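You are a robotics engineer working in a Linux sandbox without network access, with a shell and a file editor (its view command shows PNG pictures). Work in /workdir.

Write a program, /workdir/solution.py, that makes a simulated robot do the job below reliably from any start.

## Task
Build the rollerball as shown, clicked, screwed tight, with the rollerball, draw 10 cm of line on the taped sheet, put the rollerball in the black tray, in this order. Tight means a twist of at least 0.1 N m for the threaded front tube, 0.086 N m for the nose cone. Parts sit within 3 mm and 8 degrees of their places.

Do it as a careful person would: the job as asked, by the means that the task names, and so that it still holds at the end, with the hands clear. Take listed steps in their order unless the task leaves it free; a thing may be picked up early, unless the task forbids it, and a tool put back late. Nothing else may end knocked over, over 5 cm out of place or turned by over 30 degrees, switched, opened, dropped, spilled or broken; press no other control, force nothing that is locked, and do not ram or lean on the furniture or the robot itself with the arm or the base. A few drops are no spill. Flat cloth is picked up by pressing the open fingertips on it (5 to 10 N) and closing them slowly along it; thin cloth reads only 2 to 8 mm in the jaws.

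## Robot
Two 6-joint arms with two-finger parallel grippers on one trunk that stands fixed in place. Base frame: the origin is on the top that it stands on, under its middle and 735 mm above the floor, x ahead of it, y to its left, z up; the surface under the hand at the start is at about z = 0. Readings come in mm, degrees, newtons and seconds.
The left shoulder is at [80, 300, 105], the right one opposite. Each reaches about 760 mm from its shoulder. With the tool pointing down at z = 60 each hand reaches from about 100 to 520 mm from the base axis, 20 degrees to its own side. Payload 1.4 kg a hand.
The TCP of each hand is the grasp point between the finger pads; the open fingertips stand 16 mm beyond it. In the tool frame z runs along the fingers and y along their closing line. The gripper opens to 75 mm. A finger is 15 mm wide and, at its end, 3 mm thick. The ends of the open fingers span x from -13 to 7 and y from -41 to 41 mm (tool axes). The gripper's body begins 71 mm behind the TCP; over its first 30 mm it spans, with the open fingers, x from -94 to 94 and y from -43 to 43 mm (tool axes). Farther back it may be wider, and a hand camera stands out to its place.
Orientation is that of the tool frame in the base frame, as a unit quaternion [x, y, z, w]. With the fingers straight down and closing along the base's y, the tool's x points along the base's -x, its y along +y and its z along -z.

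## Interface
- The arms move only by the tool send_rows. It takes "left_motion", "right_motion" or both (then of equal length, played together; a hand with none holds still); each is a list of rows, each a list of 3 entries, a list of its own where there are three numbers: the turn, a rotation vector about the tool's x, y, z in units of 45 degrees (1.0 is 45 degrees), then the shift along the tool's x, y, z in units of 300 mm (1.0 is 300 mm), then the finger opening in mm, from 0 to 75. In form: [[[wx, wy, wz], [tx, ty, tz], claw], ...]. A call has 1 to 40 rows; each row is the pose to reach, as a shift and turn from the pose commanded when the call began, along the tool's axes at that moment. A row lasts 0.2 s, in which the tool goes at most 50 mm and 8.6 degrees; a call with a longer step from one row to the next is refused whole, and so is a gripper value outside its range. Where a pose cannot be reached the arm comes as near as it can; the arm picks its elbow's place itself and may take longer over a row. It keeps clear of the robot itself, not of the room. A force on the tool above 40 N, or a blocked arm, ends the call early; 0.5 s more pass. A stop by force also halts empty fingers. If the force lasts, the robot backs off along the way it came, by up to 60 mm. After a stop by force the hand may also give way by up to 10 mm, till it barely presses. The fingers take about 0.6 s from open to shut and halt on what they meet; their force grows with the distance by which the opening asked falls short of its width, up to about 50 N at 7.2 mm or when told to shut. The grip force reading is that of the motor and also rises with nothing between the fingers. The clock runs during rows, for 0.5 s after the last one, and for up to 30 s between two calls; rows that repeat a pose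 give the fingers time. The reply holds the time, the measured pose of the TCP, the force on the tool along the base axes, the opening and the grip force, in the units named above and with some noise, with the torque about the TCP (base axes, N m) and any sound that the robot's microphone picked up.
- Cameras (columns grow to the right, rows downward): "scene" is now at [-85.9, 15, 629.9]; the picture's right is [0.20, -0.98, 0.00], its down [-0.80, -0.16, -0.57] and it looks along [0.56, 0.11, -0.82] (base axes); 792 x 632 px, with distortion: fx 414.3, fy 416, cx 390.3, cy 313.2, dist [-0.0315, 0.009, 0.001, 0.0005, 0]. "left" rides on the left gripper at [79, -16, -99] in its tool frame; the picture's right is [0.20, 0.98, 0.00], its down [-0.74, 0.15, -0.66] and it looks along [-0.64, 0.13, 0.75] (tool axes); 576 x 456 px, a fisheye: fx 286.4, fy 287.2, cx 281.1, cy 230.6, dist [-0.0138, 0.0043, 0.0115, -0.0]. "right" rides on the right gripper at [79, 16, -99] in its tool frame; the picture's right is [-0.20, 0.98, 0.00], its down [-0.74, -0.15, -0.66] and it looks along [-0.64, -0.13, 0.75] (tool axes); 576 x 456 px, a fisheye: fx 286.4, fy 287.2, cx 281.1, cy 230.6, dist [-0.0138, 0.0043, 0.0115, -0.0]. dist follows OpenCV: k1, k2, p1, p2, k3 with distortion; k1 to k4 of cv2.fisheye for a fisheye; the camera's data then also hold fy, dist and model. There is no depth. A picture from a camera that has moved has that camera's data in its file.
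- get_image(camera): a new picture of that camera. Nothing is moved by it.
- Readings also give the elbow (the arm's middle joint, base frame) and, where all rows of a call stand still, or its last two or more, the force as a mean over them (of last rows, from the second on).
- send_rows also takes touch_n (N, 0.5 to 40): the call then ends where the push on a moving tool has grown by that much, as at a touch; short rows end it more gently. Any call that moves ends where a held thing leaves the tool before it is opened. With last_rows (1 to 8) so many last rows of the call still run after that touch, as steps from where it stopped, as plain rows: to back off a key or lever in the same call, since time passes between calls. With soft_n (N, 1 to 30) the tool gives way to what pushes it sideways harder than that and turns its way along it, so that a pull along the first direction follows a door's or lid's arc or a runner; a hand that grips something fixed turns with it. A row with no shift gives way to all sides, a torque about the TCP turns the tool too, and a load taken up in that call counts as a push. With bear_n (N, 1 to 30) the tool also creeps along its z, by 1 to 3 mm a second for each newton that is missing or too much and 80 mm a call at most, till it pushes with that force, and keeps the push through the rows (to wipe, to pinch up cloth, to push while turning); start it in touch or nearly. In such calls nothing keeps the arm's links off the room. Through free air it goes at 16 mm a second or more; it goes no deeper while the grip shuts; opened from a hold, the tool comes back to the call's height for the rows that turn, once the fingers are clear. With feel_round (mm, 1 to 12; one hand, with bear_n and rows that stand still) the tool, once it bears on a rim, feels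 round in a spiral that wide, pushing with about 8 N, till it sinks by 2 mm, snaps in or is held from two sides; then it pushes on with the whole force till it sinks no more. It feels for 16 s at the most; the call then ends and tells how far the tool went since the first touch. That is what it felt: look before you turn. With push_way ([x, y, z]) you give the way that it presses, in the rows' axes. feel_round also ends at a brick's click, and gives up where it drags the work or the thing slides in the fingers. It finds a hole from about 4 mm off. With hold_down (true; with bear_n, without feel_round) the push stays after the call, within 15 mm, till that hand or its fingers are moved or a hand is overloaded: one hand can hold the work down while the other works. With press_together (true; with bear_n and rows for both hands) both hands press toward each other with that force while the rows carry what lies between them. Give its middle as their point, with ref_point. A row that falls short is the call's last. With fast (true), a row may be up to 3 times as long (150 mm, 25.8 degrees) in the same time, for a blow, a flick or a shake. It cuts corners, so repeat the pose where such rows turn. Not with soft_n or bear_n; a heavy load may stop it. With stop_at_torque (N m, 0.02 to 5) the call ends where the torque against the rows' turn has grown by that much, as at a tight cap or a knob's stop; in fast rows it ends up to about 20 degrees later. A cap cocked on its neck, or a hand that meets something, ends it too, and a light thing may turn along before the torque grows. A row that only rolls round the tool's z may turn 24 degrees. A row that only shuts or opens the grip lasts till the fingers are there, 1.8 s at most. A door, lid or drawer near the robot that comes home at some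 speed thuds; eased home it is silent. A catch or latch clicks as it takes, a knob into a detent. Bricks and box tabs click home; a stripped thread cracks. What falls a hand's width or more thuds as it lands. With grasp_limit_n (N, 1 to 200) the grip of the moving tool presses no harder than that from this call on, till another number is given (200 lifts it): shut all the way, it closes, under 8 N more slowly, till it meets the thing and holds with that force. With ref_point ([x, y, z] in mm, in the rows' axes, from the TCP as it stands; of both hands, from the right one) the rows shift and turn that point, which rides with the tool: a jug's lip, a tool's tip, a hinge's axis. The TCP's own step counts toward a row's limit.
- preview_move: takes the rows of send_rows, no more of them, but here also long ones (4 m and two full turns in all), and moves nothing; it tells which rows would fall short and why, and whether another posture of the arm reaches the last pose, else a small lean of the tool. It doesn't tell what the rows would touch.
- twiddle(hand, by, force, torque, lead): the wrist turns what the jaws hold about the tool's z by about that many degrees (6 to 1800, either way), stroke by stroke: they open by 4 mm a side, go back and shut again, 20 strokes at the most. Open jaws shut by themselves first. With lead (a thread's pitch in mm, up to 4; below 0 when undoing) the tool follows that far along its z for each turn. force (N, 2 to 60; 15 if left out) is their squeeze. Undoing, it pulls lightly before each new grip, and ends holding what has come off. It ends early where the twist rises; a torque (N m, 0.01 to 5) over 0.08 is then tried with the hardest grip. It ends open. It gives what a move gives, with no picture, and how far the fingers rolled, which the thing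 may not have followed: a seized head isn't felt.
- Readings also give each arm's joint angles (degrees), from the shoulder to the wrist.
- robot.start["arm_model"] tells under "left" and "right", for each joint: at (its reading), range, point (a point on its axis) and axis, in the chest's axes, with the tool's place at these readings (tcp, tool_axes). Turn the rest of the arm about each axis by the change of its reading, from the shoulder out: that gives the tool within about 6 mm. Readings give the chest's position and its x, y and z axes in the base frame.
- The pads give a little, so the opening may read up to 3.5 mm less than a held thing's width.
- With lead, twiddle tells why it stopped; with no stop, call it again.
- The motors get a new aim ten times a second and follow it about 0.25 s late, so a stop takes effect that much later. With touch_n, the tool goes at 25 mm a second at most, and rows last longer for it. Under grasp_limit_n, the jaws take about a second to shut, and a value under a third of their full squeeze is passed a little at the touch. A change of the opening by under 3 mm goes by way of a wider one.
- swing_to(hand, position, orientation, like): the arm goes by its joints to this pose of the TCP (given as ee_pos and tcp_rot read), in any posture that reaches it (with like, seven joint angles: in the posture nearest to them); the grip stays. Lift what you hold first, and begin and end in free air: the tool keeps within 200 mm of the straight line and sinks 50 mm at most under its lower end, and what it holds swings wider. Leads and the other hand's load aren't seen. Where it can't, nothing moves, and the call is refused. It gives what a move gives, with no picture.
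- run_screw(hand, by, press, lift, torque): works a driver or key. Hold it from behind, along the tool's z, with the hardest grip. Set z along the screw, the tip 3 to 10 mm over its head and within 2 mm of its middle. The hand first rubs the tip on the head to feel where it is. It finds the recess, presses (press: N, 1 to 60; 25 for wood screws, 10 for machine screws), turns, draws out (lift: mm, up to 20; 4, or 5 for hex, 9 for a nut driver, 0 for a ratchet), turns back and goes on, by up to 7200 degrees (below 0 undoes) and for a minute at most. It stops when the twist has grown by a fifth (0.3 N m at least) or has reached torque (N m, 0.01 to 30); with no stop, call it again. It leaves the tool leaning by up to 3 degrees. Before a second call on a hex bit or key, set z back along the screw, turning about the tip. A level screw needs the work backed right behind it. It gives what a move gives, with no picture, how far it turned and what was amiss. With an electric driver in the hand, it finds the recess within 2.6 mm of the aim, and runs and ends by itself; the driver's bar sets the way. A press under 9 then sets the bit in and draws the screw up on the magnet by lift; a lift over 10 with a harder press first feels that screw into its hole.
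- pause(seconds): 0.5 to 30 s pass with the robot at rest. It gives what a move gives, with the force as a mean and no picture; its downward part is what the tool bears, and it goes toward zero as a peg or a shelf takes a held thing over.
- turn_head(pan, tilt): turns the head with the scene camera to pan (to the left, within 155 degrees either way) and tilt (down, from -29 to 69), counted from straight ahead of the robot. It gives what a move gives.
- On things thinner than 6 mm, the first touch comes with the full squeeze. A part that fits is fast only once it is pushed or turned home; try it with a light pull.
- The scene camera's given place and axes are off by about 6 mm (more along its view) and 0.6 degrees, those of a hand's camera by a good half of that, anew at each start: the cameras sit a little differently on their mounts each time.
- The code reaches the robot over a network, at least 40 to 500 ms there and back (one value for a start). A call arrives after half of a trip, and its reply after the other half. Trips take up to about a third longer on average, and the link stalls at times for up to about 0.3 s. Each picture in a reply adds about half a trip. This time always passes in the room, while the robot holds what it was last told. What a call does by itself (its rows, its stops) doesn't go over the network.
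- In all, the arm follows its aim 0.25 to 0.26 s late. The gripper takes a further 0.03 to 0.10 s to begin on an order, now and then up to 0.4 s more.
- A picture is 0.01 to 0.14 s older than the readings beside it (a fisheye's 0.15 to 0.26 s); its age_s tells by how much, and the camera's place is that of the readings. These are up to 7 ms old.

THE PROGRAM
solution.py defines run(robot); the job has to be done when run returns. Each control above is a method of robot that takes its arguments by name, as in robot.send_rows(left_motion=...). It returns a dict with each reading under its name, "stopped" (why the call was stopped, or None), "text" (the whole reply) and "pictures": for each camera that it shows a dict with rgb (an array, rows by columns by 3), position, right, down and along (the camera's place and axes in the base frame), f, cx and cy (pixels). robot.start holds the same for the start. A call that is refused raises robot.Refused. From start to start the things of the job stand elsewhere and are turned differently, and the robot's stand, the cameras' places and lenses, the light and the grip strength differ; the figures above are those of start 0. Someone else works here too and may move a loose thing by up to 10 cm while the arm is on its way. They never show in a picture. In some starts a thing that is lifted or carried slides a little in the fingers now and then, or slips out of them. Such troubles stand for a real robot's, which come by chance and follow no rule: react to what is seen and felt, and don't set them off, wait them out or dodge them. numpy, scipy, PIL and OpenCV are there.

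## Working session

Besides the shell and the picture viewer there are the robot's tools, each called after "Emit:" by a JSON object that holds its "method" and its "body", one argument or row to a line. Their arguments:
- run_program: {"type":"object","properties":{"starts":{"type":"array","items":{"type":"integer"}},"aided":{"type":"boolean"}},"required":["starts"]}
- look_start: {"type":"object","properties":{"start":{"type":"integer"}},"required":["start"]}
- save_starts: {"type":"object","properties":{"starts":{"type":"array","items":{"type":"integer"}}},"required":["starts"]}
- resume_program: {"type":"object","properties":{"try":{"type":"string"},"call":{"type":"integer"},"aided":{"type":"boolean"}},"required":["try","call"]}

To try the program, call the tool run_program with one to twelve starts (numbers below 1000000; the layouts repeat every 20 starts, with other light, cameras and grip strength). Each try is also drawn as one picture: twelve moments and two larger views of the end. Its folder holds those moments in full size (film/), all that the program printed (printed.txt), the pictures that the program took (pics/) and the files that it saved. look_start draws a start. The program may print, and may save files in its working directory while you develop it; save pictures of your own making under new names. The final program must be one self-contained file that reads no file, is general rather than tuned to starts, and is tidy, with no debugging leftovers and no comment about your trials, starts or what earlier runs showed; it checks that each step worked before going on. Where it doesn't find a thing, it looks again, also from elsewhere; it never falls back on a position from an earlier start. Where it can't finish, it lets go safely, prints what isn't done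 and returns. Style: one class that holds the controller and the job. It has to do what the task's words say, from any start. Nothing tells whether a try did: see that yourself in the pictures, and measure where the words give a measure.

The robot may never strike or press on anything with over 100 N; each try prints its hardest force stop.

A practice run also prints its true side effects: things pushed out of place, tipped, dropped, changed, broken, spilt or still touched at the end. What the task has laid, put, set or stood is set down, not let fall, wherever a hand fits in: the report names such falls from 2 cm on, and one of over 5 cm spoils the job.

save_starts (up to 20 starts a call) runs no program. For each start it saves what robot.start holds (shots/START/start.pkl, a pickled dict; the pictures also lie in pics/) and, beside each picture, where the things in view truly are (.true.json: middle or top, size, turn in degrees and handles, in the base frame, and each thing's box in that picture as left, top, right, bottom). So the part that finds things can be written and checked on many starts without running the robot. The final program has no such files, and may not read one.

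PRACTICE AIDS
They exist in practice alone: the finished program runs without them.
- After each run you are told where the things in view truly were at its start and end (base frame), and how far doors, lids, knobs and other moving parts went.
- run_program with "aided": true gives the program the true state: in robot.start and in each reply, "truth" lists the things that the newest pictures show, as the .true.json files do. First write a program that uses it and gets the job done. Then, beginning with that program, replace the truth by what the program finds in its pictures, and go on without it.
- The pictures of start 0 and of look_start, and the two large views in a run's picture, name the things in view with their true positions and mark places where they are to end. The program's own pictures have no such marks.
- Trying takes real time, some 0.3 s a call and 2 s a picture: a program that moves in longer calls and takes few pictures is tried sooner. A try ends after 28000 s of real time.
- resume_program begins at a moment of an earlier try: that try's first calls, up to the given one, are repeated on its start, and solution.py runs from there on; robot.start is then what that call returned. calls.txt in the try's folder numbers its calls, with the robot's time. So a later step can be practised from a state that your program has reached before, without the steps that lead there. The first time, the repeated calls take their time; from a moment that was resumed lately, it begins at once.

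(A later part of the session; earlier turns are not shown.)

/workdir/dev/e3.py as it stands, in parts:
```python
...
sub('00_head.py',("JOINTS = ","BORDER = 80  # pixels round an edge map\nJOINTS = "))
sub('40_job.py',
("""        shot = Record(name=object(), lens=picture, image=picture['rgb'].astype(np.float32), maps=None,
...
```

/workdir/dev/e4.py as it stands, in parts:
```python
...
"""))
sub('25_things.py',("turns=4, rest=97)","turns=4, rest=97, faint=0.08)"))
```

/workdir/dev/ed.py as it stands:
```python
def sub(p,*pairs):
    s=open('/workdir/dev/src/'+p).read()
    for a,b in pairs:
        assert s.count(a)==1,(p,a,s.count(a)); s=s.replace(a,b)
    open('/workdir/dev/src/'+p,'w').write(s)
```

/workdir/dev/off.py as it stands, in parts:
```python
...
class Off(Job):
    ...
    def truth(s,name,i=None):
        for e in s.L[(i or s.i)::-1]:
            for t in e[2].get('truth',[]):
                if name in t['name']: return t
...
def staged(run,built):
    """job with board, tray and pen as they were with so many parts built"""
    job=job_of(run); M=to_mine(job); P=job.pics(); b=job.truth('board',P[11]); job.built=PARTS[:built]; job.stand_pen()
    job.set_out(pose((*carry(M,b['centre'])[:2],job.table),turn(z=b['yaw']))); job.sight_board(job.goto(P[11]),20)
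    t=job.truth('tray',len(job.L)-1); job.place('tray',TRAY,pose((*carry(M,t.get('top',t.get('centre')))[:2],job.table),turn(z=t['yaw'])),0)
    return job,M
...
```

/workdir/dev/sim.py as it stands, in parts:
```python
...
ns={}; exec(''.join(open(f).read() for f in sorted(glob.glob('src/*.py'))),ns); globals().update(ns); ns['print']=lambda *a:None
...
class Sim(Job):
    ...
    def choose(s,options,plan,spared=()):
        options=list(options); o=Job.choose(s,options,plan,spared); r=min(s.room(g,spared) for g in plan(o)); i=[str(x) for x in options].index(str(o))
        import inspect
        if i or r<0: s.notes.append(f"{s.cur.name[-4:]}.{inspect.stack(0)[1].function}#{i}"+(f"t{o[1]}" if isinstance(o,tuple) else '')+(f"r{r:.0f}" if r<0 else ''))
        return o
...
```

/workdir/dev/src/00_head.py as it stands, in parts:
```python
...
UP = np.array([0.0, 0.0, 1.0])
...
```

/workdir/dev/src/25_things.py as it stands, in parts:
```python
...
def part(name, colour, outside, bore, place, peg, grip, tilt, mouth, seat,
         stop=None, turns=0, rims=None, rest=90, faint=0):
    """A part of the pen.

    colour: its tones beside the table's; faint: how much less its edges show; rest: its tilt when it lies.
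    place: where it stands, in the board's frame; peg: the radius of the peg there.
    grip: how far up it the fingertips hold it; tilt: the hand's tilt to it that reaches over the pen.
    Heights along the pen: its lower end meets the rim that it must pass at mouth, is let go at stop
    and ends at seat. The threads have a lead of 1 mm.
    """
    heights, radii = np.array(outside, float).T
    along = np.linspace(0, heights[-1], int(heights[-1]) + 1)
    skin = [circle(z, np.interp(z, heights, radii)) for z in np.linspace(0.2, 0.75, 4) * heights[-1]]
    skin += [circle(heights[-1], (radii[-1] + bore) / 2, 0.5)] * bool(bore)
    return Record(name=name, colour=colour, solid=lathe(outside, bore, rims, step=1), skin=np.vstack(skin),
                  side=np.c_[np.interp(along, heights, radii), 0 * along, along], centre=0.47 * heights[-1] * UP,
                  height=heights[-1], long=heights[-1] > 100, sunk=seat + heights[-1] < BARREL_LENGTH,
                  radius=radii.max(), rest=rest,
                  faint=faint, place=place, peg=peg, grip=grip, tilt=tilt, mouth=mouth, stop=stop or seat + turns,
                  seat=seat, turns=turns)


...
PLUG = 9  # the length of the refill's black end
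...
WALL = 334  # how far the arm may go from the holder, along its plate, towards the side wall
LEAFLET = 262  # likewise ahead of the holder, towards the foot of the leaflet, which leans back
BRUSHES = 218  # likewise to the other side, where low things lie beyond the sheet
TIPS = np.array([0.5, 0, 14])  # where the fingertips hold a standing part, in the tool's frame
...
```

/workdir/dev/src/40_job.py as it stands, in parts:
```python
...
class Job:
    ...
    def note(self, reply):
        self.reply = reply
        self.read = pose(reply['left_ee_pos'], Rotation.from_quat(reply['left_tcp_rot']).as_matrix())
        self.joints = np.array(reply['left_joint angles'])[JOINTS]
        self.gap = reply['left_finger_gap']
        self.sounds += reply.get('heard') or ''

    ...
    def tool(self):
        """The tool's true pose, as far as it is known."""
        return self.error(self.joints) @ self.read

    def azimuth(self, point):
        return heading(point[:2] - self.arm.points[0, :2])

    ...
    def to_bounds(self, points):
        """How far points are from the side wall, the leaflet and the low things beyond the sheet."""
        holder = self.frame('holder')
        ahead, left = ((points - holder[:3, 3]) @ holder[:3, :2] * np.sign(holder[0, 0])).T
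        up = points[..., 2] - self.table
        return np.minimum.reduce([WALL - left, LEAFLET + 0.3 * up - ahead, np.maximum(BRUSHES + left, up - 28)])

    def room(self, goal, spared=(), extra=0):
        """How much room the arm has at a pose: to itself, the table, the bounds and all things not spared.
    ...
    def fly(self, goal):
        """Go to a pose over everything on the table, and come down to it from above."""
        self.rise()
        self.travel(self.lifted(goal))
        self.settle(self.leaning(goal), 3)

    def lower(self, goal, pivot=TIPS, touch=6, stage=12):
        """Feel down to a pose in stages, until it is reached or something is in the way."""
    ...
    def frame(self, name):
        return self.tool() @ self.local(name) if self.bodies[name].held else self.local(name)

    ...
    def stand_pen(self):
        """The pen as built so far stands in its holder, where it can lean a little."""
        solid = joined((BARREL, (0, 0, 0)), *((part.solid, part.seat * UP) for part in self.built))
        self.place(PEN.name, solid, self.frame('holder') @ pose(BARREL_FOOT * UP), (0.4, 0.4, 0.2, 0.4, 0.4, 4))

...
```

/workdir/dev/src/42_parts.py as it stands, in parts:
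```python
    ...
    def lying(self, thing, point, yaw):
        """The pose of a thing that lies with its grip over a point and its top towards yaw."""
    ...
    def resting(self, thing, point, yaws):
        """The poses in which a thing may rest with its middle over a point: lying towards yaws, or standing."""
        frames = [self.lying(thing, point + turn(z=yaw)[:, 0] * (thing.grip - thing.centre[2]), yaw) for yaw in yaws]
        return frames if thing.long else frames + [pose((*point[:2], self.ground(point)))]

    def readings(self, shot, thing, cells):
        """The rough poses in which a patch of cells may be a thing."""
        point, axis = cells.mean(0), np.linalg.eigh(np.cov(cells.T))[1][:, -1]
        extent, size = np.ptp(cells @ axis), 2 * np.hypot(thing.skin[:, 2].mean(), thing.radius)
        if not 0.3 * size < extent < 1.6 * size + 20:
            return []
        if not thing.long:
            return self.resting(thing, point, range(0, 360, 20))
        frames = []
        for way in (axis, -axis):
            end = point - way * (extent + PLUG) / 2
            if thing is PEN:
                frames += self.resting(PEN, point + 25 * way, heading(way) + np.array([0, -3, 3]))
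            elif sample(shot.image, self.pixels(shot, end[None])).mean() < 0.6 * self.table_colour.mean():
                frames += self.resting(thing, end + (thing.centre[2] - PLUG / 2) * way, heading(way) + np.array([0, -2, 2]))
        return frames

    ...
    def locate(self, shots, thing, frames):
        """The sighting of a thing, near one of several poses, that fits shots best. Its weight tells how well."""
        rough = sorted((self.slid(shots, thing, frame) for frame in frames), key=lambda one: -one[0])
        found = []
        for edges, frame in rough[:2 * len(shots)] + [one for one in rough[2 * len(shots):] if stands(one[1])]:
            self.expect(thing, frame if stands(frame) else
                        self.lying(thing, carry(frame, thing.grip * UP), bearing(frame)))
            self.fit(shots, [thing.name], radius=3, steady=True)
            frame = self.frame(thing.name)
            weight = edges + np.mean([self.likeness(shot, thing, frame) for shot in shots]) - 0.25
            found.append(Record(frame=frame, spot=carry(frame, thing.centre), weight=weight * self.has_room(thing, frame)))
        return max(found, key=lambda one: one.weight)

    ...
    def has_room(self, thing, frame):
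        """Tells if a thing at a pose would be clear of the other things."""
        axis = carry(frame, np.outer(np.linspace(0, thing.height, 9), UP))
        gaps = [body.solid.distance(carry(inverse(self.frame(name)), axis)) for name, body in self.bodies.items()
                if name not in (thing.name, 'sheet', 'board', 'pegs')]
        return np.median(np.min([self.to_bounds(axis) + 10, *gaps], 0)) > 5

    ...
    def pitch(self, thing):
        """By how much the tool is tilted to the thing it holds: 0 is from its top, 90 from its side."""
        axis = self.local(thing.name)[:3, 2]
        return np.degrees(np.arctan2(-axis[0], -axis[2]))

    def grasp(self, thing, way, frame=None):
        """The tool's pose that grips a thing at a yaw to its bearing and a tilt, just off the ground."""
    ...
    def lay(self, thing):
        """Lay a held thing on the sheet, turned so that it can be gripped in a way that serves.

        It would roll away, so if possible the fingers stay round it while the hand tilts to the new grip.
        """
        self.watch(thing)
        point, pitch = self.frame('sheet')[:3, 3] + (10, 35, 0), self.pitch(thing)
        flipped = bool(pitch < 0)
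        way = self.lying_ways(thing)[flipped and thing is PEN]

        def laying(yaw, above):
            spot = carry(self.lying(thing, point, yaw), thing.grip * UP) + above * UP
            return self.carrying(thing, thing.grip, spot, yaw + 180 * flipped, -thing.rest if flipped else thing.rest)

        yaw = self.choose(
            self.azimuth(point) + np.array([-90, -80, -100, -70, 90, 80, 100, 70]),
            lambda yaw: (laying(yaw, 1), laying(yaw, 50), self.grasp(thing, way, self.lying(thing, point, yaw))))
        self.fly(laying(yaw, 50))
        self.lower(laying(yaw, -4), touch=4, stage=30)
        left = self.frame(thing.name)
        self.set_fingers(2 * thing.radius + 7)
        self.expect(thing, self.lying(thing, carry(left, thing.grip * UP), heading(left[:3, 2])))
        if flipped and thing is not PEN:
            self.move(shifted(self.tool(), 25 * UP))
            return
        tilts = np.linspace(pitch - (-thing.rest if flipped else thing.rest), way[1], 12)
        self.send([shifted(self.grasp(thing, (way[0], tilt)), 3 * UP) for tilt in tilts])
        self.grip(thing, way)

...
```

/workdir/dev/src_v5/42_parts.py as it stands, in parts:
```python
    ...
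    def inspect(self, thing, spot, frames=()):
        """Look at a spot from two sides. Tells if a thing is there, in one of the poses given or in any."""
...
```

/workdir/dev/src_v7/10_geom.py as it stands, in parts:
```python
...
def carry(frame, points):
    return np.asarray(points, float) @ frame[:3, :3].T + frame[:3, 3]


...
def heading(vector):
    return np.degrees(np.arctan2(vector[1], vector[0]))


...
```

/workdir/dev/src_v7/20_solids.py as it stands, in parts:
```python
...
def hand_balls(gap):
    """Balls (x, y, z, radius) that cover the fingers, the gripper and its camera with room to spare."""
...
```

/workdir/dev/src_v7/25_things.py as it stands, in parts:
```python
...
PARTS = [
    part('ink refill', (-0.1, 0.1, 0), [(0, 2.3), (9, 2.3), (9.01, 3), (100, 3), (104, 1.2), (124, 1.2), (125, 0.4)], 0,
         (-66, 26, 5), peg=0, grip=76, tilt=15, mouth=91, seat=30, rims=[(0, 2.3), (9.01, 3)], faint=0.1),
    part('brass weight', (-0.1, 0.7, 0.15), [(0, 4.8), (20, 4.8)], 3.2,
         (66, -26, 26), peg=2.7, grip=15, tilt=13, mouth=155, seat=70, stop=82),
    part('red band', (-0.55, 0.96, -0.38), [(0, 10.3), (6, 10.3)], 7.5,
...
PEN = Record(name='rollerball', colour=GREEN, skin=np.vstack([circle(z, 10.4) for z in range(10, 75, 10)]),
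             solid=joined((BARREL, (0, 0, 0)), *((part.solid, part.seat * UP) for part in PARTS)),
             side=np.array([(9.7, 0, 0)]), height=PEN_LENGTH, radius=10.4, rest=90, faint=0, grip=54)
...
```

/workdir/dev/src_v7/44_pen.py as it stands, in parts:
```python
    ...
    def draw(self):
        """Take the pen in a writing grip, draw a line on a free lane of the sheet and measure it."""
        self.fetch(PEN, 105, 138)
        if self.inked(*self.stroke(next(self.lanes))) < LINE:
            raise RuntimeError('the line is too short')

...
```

```bash
cd /workdir/dev; sed -i "s/\[:3, 3\] + (10, [0-9]*, 0), self.pitch/[:3, 3] + (10, 15, 0), self.pitch/" src/42_parts.py
cat > t55.py <<'E'
import sys; sys.argv=[sys.argv[0]]
from sim import *
import sim
class S2(Sim):
    def choose(s,options,plan,spared=()):
        import inspect
        if inspect.stack(0)[1].function=='lay':
            for o in list(options)[:5]:
                row=[]
                for g in plan(o):
                    a=s.room(g); ns['BRUSHES']=400; b=s.room(g); ns['BRUSHES']=218
                    bl=hand_balls(s.opening); p=carry(g,bl[:,:3]); k=(s.to_bounds(p)-bl[:,3]).argmin()
                    row.append((round(float(a),1) if np.isfinite(a) else a,round(float(b),1) if np.isfinite(b) else b,(p[k]-s.frame('holder')[:3,3]).round().tolist(),bl[k,3]))
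                print(round(o),s.opening,row[0],row[1][:2],row[2][:2])
        return Sim.choose(s,options,plan,spared)
for n in (0,7,19):
    j=S2(truth(n)); j.built=list(PARTS); [j.bodies.pop(p.name) for p in PARTS]; j.stand_pen(); j.cur=PEN; print(n); j.draw()
E
timeout 300 python3 t55.py
```

```text
0
-137 0.0 (-5.6, 0.9, [-38.0, -221.0, 42.0], np.float64(20.0)) (33.1, 49.9) (1.5, 1.5)
-127 0.0 (-11.7, 0.9, [-21.0, -229.0, 21.0], np.float64(5.0)) (32.0, 49.9) (1.5, 1.5)
-147 0.0 (-5.6, 0.9, [-55.0, -208.0, 42.0], np.float64(20.0)) (33.3, 49.9) (1.5, 1.5)
-117 0.0 (-11.7, 0.9, [-1.0, -236.0, 21.0], np.float64(5.0)) (-inf, -inf) (1.5, 1.5)
43 0.0 (0.9, 0.9, [27.0, -130.0, 9.0], np.float64(1.0)) (47.5, 47.5) (1.5, 1.5)
7
-149 0.0 (-9.8, -4.4, [-60.0, -208.0, 21.0], np.float64(20.0)) (16.8, 44.6) (1.5, 1.5)
-139 0.0 (-24.0, -4.4, [-43.0, -222.0, 21.0], np.float64(20.0)) (-inf, -inf) (1.5, 1.5)
-159 0.0 (-4.4, -4.4, [-74.0, -191.0, 21.0], np.float64(20.0)) (22.3, 44.6) (1.5, 1.5)
-129 0.0 (-inf, -inf, [-24.0, -233.0, 21.0], np.float64(20.0)) (-inf, -inf) (1.5, 1.5)
31 0.0 (-4.4, -4.4, [98.0, -111.0, 81.0], np.float64(20.0)) (41.2, 41.2) (1.5, 1.5)
19
-104 0.0 (-13.8, 0.9, [30.0, -227.0, 19.0], np.float64(5.0)) (32.0, 49.9) (1.5, 1.5)
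-94 0.0 (-12.2, 0.9, [48.0, -225.0, 19.0], np.float64(5.0)) (32.0, 49.9) (1.5, 1.5)
-114 0.0 (-12.2, 0.9, [11.0, -225.0, 19.0], np.float64(5.0)) (32.0, 49.9) (1.5, 1.5)
-84 0.0 (-12.8, 0.9, [15.0, -226.0, 19.0], np.float64(5.0)) (32.0, 49.9) (1.5, 1.5)
76 0.0 (-9.0, -9.0, [33.0, -130.0, 9.0], np.float64(1.0)) (28.2, 28.2) (1.5, 1.5)
```

```bash
cd /workdir/dev; python3 - <<'E'
from ed import sub
sub('40_job.py',("""        return np.minimum.reduce([WALL - left, LEAFLET + 0.3 * up - ahead, np.maximum(BRUSHES + left, up - 28)])
""","""        to_brushes = np.hypot((BRUSHES + left).clip(0), (up - 25).clip(0)) + np.maximum(BRUSHES + left, up - 25).clip(max=0)
        return np.minimum.reduce([WALL - left, LEAFLET + 0.3 * up - ahead, to_brushes])
"""))
sub('25_things.py',("BRUSHES = 218","BRUSHES = 222"))
sub('42_parts.py',("+ (10, 15, 0), self.pitch","+ (10, 25, 0), self.pitch"))
E
sed -i 's/=218/=222/' t55.py; timeout 300 python3 t55.py;  timeout 280 python3 sim.py "[0,4,6,7,19]"
```

```text
0
-136 0.0 (-0.1, 0.9, [-36.0, -212.0, 42.0], np.float64(20.0)) (41.9, 49.9) (1.5, 1.5)
-126 0.0 (-3.0, 0.9, [-18.0, -220.0, 21.0], np.float64(5.0)) (39.7, 49.9) (1.5, 1.5)
-146 0.0 (0.9, 0.9, [-53.0, -199.0, 42.0], np.float64(20.0)) (46.9, 49.9) (1.5, 1.5)
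-116 0.0 (-8.7, 0.9, [1.0, -227.0, 21.0], np.float64(5.0)) (-inf, -inf) (1.5, 1.5)
44 0.0 (0.9, 0.9, [27.0, -120.0, 9.0], np.float64(1.0)) (45.6, 45.6) (1.5, 1.5)
7
-148 0.0 (-4.4, -4.4, [-58.0, -199.0, 21.0], np.float64(20.0)) (30.8, 44.6) (1.5, 1.5)
-138 0.0 (-11.1, -4.4, [-42.0, -213.0, 21.0], np.float64(20.0)) (23.4, 44.6) (1.5, 1.5)
-158 0.0 (-4.4, -4.4, [-73.0, -182.0, 21.0], np.float64(20.0)) (40.2, 44.6) (1.5, 1.5)
-128 0.0 (-inf, -inf, [-23.0, -224.0, 21.0], np.float64(20.0)) (-inf, -inf) (1.5, 1.5)
32 0.0 (-4.4, -4.4, [148.0, -68.0, 21.0], np.float64(20.0)) (40.7, 40.7) (1.5, 1.5)
19
-102 0.0 (-8.7, 0.9, [31.0, -230.0, 21.0], np.float64(5.0)) (38.0, 49.9) (1.5, 1.5)
-92 0.0 (-8.7, 0.9, [26.0, -227.0, 21.0], np.float64(5.0)) (38.4, 49.9) (1.5, 1.5)
-112 0.0 (-8.7, 0.9, [10.0, -229.0, 21.0], np.float64(5.0)) (38.1, 49.9) (1.5, 1.5)
-82 0.0 (-8.7, 0.9, [47.0, -226.0, 21.0], np.float64(5.0)) (38.1, 49.9) (1.5, 1.5)
78 0.0 (-10.7, -10.7, [33.0, -120.0, 9.0], np.float64(1.0)) (26.9, 26.9) (1.5, 1.5)
0 boardlooks5 traylooks5 overboard1 ight.pick#4t13 ball.lay#2 pitch120 {}
4 boardlooks5 traylooks5 overboard1 fill.pick#63t40 band.pick#7t10 tube.pick#2t12 ball.lay#2 pitch120 {}
6 alib.calibrate#1 boardlooks5 traylooks5 overboard1 pitch120 {}
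7 alib.calibrate#2 boardlooks4 traylooks5 overboard1 band.pick#34t0r-1 ball.pick#1t45 ball.lay#0r-4 pitch120 {}
19 boardlooks5 traylooks5 overboard1 ball.lay#5 ball.stroke#1t172 pitch120 {('rball', 'stroke'): -5}
```

```bash
cd /workdir/dev; python3 - <<'E'
from ed import sub
sub('42_parts.py',("np.array([-90, -80, -100, -70, 90, 80, 100, 70])","np.array([-90, -100, -110, -120, -80, -70, 90, 80, 100, 70])"))
E
sed -i 's/list(options)\[:5\]/list(options)[:4]/' t55.py; timeout 300 python3 t55.py;  timeout 280 python3 sim.py "[0,4,6,7,19]"
```

```text
0
-136 0.0 (-0.1, 0.9, [-36.0, -212.0, 42.0], np.float64(20.0)) (41.9, 49.9) (1.5, 1.5)
-146 0.0 (0.9, 0.9, [-53.0, -199.0, 42.0], np.float64(20.0)) (46.9, 49.9) (1.5, 1.5)
-156 0.0 (0.9, 0.9, [-67.0, -183.0, 42.0], np.float64(20.0)) (49.9, 49.9) (-inf, -inf)
-166 0.0 (0.9, 0.9, [-79.0, -165.0, 42.0], np.float64(20.0)) (49.9, 49.9) (-inf, -inf)
7
-148 0.0 (-4.4, -4.4, [-58.0, -199.0, 21.0], np.float64(20.0)) (30.8, 44.6) (1.5, 1.5)
-158 0.0 (-4.4, -4.4, [-73.0, -182.0, 21.0], np.float64(20.0)) (40.2, 44.6) (1.5, 1.5)
-168 0.0 (-4.4, -4.4, [-84.0, -163.0, 21.0], np.float64(20.0)) (44.6, 44.6) (-inf, -inf)
-178 0.0 (-4.4, -4.4, [-91.0, -143.0, 21.0], np.float64(20.0)) (44.6, 44.6) (-inf, -inf)
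19
-102 0.0 (-8.7, 0.9, [31.0, -230.0, 21.0], np.float64(5.0)) (38.0, 49.9) (1.5, 1.5)
-112 0.0 (-8.7, 0.9, [10.0, -229.0, 21.0], np.float64(5.0)) (38.1, 49.9) (1.5, 1.5)
-122 0.0 (-6.3, 0.9, [-10.0, -223.0, 21.0], np.float64(5.0)) (38.9, 49.9) (-inf, -inf)
-132 0.0 (-1.9, 0.9, [-28.0, -217.0, 42.0], np.float64(20.0)) (40.9, 49.9) (-inf, -inf)
0 boardlooks5 traylooks5 overboard1 ight.pick#4t13 ball.lay#1 pitch120 {}
4 boardlooks5 traylooks5 overboard1 fill.pick#63t40 band.pick#7t10 tube.pick#2t12 ball.lay#1 pitch120 {}
6 alib.calibrate#1 boardlooks5 traylooks5 overboard1 pitch120 {}
7 alib.calibrate#2 boardlooks4 traylooks5 overboard1 band.pick#34t0r-1 ball.pick#1t45 ball.lay#0r-4 pitch120 {}
19 boardlooks5 traylooks5 overboard1 ball.lay#7 ball.stroke#1t172 pitch120 {('rball', 'stroke'): -5}
```

```bash
cd /workdir/dev; cat > t56.py <<'E'
from t35 import *
for run in ('038_start702','038_start707','038_start719'):
  job,M=staged(run,7); L=job.L; h=job.frame('holder')[:3,3]; worst=[]
  print(run,'sheet',(job.frame('sheet')[:3,3]-h).round(), 'holder',h.round())
  for i,e in enumerate(L):
    if e[0]!='send_rows': continue
    job.note(e[2]); T=job.tool(); b=hand_balls(job.gap); p=carry(T,b[:,:3])-h; low=p[:,2]-b[:,3]<26
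    if low.any():
      k=np.where(low,p[:,1]-b[:,3],0).argmin(); worst.append((round(float(p[k,1]-b[k,3])),i,p[k].round().tolist(),b[k].round().tolist()))
  print(*sorted(worst)[:2],sep='\n')
  pos={}
  for e in L:
    for t in e[2].get('truth',[]):
      if 'brush' in t['name']: pos.setdefault(t['name'],[]).append(t['centre'])
  for n,v in pos.items(): print(n,np.array(v[0])-h.round(),np.ptp(np.array(v),axis=0))
E
timeout 400 python3 t56.py
```

```text
038_start702 sheet [  18. -135.    0.] holder [288. 158.   0.]
(-241, 361, [-37.0, -221.0, 43.0], [-79.0, 28.0, -86.0, 20.0])
(-241, 362, [-37.0, -221.0, 42.0], [-79.0, 28.0, -86.0, 20.0])
medium blue brush [  35. -310.   18.] [0. 0. 0.]
thin red brush [  35. -274.   17.] [0. 0. 0.]
brush rest [  15. -273.    9.] [0. 0. 0.]
thick black brush [  35. -238.   19.] [0. 0. 0.]
038_start707 sheet [  20. -135.   -0.] holder [219. 108.   0.]
(-213, 392, [-74.0, -193.0, 40.0], [-79.0, 28.0, -86.0, 20.0])
(-213, 393, [-74.0, -193.0, 40.0], [-79.0, 28.0, -86.0, 20.0])
medium blue brush [  54. -310.   18.] [0. 0. 0.]
thin red brush [  54. -274.   17.] [0. 0. 0.]
thick black brush [  54. -238.   19.] [0. 0. 0.]
brush rest [  34. -273.    9.] [0. 0. 0.]
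038_start719 sheet [  19. -135.    0.] holder [273. 359.   0.]
(-261, 332, [25.0, -241.0, 46.0], [-79.0, 28.0, -86.0, 20.0])
(-261, 333, [25.0, -241.0, 45.0], [-79.0, 28.0, -86.0, 20.0])
thick black brush [  50. -239.   19.] [1. 6. 0.]
thin red brush [  50. -275.   17.] [0. 5. 1.]
brush rest [  30. -274.    9.] [1. 5. 0.]
medium blue brush [  50. -311.   18.] [0. 5. 1.]
```

```bash
cd /workdir/dev; python3 - <<'E'
from ed import sub
sub('42_parts.py',("""        point, pitch = self.frame('sheet')[:3, 3] + (10, 25, 0), self.pitch(thing)
""","""        middle, pitch = self.frame('sheet')[:3, 3], self.pitch(thing)
"""),
("""        def laying(yaw, above):
            spot = carry(self.lying(thing, point, yaw), thing.grip * UP) + above * UP
""","""        def laying(point, yaw, above):
            spot = carry(self.lying(thing, point, yaw), thing.grip * UP) + above * UP
"""),
("""        yaw = self.choose(
            self.azimuth(point) + np.array([-90, -100, -110, -120, -80, -70, 90, 80, 100, 70]),
            lambda yaw: (laying(yaw, 1), laying(yaw, 50), self.grasp(thing, way, self.lying(thing, point, yaw))))
        self.fly(laying(yaw, 50))
        self.lower(laying(yaw, -4), touch=4, stage=30)
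""","""        berth = self.choose(
            [(middle + off, self.azimuth(middle + off) + yaw)
             for yaw in (-90, -100, -80, -70, 90, 80, 100, 70) for off in ((10, 26, 0), (25, 45, 0))],
            lambda berth: (laying(*berth, 1), laying(*berth, 50), self.grasp(thing, way, self.lying(thing, *berth))))
        self.fly(laying(*berth, 50))
        self.lower(laying(*berth, -4), touch=4, stage=30)
"""))
E
sed -i 's/print(round(o),/print(round(o[1]),o[0].round(),/' t55.py; sed -i 's/(f"t{o\[1\]}" if isinstance(o,tuple) else/(f"t{o[1]:.0f}" if isinstance(o,tuple) else/' sim.py; timeout 300 python3 t55.py;  timeout 280 python3 sim.py "[0,4,6,7,19]"
```

```text
0
-136 [300.  51.   0.] 0.0 (0.3, 0.9, [-36.0, -211.0, 42.0], np.float64(20.0)) (42.2, 49.9) (1.5, 1.5)
-132 [315.  70.   0.] 0.0 (0.9, 0.9, [-14.0, -197.0, 42.0], np.float64(20.0)) (46.6, 46.6) (1.5, 1.5)
-146 [300.  51.   0.] 0.0 (0.9, 0.9, [-53.0, -198.0, 42.0], np.float64(20.0)) (47.3, 49.9) (1.5, 1.5)
-142 [315.  70.   0.] 0.0 (0.9, 0.9, [-31.0, -185.0, 42.0], np.float64(20.0)) (46.6, 46.6) (1.5, 1.5)
7
-148 [250.   1.   0.] 0.0 (-4.4, -4.4, [-58.0, -198.0, 21.0], np.float64(20.0)) (31.2, 44.6) (1.5, 1.5)
-144 [265.  20.   0.] 0.0 (-4.4, -4.4, [-37.0, -185.0, 21.0], np.float64(20.0)) (38.6, 44.6) (1.5, 1.5)
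-158 [250.   1.   0.] 0.0 (-4.4, -4.4, [-72.0, -182.0, 21.0], np.float64(20.0)) (40.8, 44.6) (1.5, 1.5)
-154 [265.  20.   0.] 0.0 (-4.4, -4.4, [-52.0, -169.0, 21.0], np.float64(20.0)) (44.6, 44.6) (1.5, 1.5)
19
-102 [300. 251.   0.] 0.0 (-8.7, 0.9, [32.0, -229.0, 21.0], np.float64(5.0)) (38.2, 49.9) (1.5, 1.5)
-97 [315. 270.   0.] 0.0 (0.5, 0.9, [59.0, -211.0, 42.0], np.float64(20.0)) (42.0, 46.7) (1.5, 1.5)
-112 [300. 251.   0.] 0.0 (-8.7, 0.9, [11.0, -228.0, 21.0], np.float64(5.0)) (38.3, 49.9) (1.5, 1.5)
-107 [315. 270.   0.] 0.0 (0.2, 0.9, [38.0, -212.0, 42.0], np.float64(20.0)) (41.9, 46.6) (1.5, 1.5)
0 boardlooks5 traylooks5 overboard1 ight.pick#4t13 pitch120 {}
4 boardlooks5 traylooks5 overboard1 fill.pick#63t40 band.pick#7t10 tube.pick#2t12 ball.lay#1t-125 pitch120 {}
6 alib.calibrate#1 boardlooks5 traylooks5 overboard1 pitch120 {}
7 alib.calibrate#2 boardlooks4 traylooks5 overboard1 band.pick#34t0r-1 ball.pick#1t45 ball.lay#0t-148r-4 pitch120 {}
19 boardlooks5 traylooks5 overboard1 ball.lay#1t-97 ball.stroke#1t172 pitch120 {}
```

```bash
cd /workdir/dev; python3 - <<'E'
from k1 import truth
import numpy as np
for n in range(20):
    T=truth(n); B=np.array(T['rollerball']['centre'][:2]); t=T['tray']; b=T['pen parts board']
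    print(n,B,'tray',np.array(t['top'][:2])-B,t['yaw'],'board',np.array(b['centre'][:2])-B,b['yaw'])
E
```

```text
0 [270. 160.] tray [151. -69.] -92.0 board [ 23. 189.] -120.0
1 [270. 160.] tray [160. -75.] -82.0 board [117. 215.] -89.0
2 [270. 160.] tray [165.  28.] -79.0 board [ -4. 198.] -97.0
3 [270. 160.] tray [183. -58.] -89.0 board [ 24. 174.] -119.0
4 [270. 210.] tray [171.  30.] -104.0 board [-17. 210.] -55.0
5 [270. 160.] tray [111.  86.] 94.0 board [-10. 176.] -82.0
6 [270. 110.] tray [ 200. -142.] -92.0 board [ 41. 197.] -119.0
7 [220. 110.] tray [ 193. -115.] -96.0 board [128. 217.] -102.0
8 [220. 110.] tray [179. -62.] -85.0 board [132. 205.] -97.0
9 [270. 160.] tray [157. -89.] -84.0 board [-27. 181.] -53.0
10 [270. 210.] tray [209. -94.] -97.0 board [ 30. 181.] -126.0
11 [270. 160.] tray [177. -12.] -90.0 board [-33. 190.] -50.0
12 [220. 110.] tray [ 202. -102.] -90.0 board [ 65. 213.] -72.0
13 [220. 110.] tray [152. -52.] -91.0 board [135. 214.] -78.0
14 [270. 160.] tray [182. -28.] -88.0 board [  8. 188.] -77.0
15 [270. 160.] tray [171. -33.] -83.0 board [116. 207.] -116.0
16 [270. 110.] tray [ 180. -102.] -88.0 board [ 45. 155.] -66.0
17 [270. 160.] tray [155. -88.] -83.0 board [ 50. 170.] -88.0
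18 [270. 210.] tray [186. -49.] -79.0 board [ 47. 189.] -56.0
19 [270. 360.] tray [188. -92.] -88.0 board [-35. 124.] -124.0
```

```bash
cd /workdir/dev; python3 - <<'E'
from ed import sub
sub('42_parts.py',("""            [(middle + off, self.azimuth(middle + off) + yaw)
             for yaw in (-90, -100, -80, -70, 90, 80, 100, 70) for off in ((10, 26, 0), (25, 45, 0))],
""","""            [(middle + off, self.azimuth(middle + off) + side * yaw)
             for side in (-1, 1) for off in ((10, 26, 0), (18, 46, 0)) for yaw in (90, 100, 80, 70)],
"""),
("""                frames += self.resting(thing, end + (thing.centre[2] - PLUG / 2) * way, heading(way) + np.array([0, -2, 2]))
""","""                middle = end + (thing.centre[2] - PLUG / 2) * way
                frames += self.resting(thing, middle, heading(way) + np.array([0, -2, 2]))
"""),
("""            found.append(Record(frame=frame, spot=carry(frame, thing.centre), weight=weight * self.has_room(thing, frame)))
""","""            weight *= self.has_room(thing, frame)
            found.append(Record(frame=frame, spot=carry(frame, thing.centre), weight=weight))
"""))
sub('40_job.py',("""        to_brushes = np.hypot((BRUSHES + left).clip(0), (up - 25).clip(0)) + np.maximum(BRUSHES + left, up - 25).clip(max=0)
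""","""        beside, above = BRUSHES + left, up - 25
        to_brushes = np.hypot(beside.clip(0), above.clip(0)) + np.maximum(beside, above).clip(max=0)
"""))
sub('25_things.py',("""    and ends at seat. The threads have a lead of 1 mm.
""","""    and ends at seat. The threads have a lead of 1 mm.
    Derived from these: skin, points that show its colour; side, the line that it lies on; centre, its balance
    point; long, if it cannot stand by itself; sunk, if it is hidden in the barrel once it is fitted.
"""),
("""                  radius=radii.max(), rest=rest,
                  faint=faint, place=place, peg=peg, grip=grip, tilt=tilt, mouth=mouth, stop=stop or seat + turns,
                  seat=seat, turns=turns)
""","""                  radius=radii.max(), rest=rest, faint=faint, place=place, peg=peg, grip=grip, tilt=tilt,
                  mouth=mouth, stop=stop or seat + turns, seat=seat, turns=turns)
"""))
E
awk 'length>120 {print FILENAME": "FNR": "length}' src/*.py; timeout 550 python3 sim.py "[0,4,5,6,7,10,13,19]"; ./mk.sh
```

```text
0 boardlooks5 traylooks5 overboard1 ight.pick#4t13 pitch120 {}
4 boardlooks5 traylooks5 overboard1 fill.pick#63t40 band.pick#7t10 tube.pick#2t12 ball.lay#1t-140 pitch120 {}
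5 boardlooks5 traylooks5 overboard1 ight.pick#2t13 ring.pick#1t10 cone.pick#4t12 pitch120 {}
6 alib.calibrate#1 boardlooks5 traylooks5 overboard1 pitch120 {}
7 alib.calibrate#2 boardlooks4 traylooks5 overboard1 band.pick#34t0r-1 ball.pick#1t45 ball.lay#0t-148r-4 pitch120 {}
10 boardlooks5 traylooks5 overboard1 ight.pick#1t13 ball.lay#1t-140 pitch120 ball.put_away#0r-4 {}
13 alib.calibrate#2 boardlooks4 traylooks5 overboard1 fill.pick#35t5 cone.pick#3t0 cone.put_on#3 ball.pick#1t45 ball.lay#5t-155r-4 pitch120 {}
19 boardlooks5 traylooks5 overboard1 ball.lay#4t-97 ball.stroke#1t172 pitch120 {}
```

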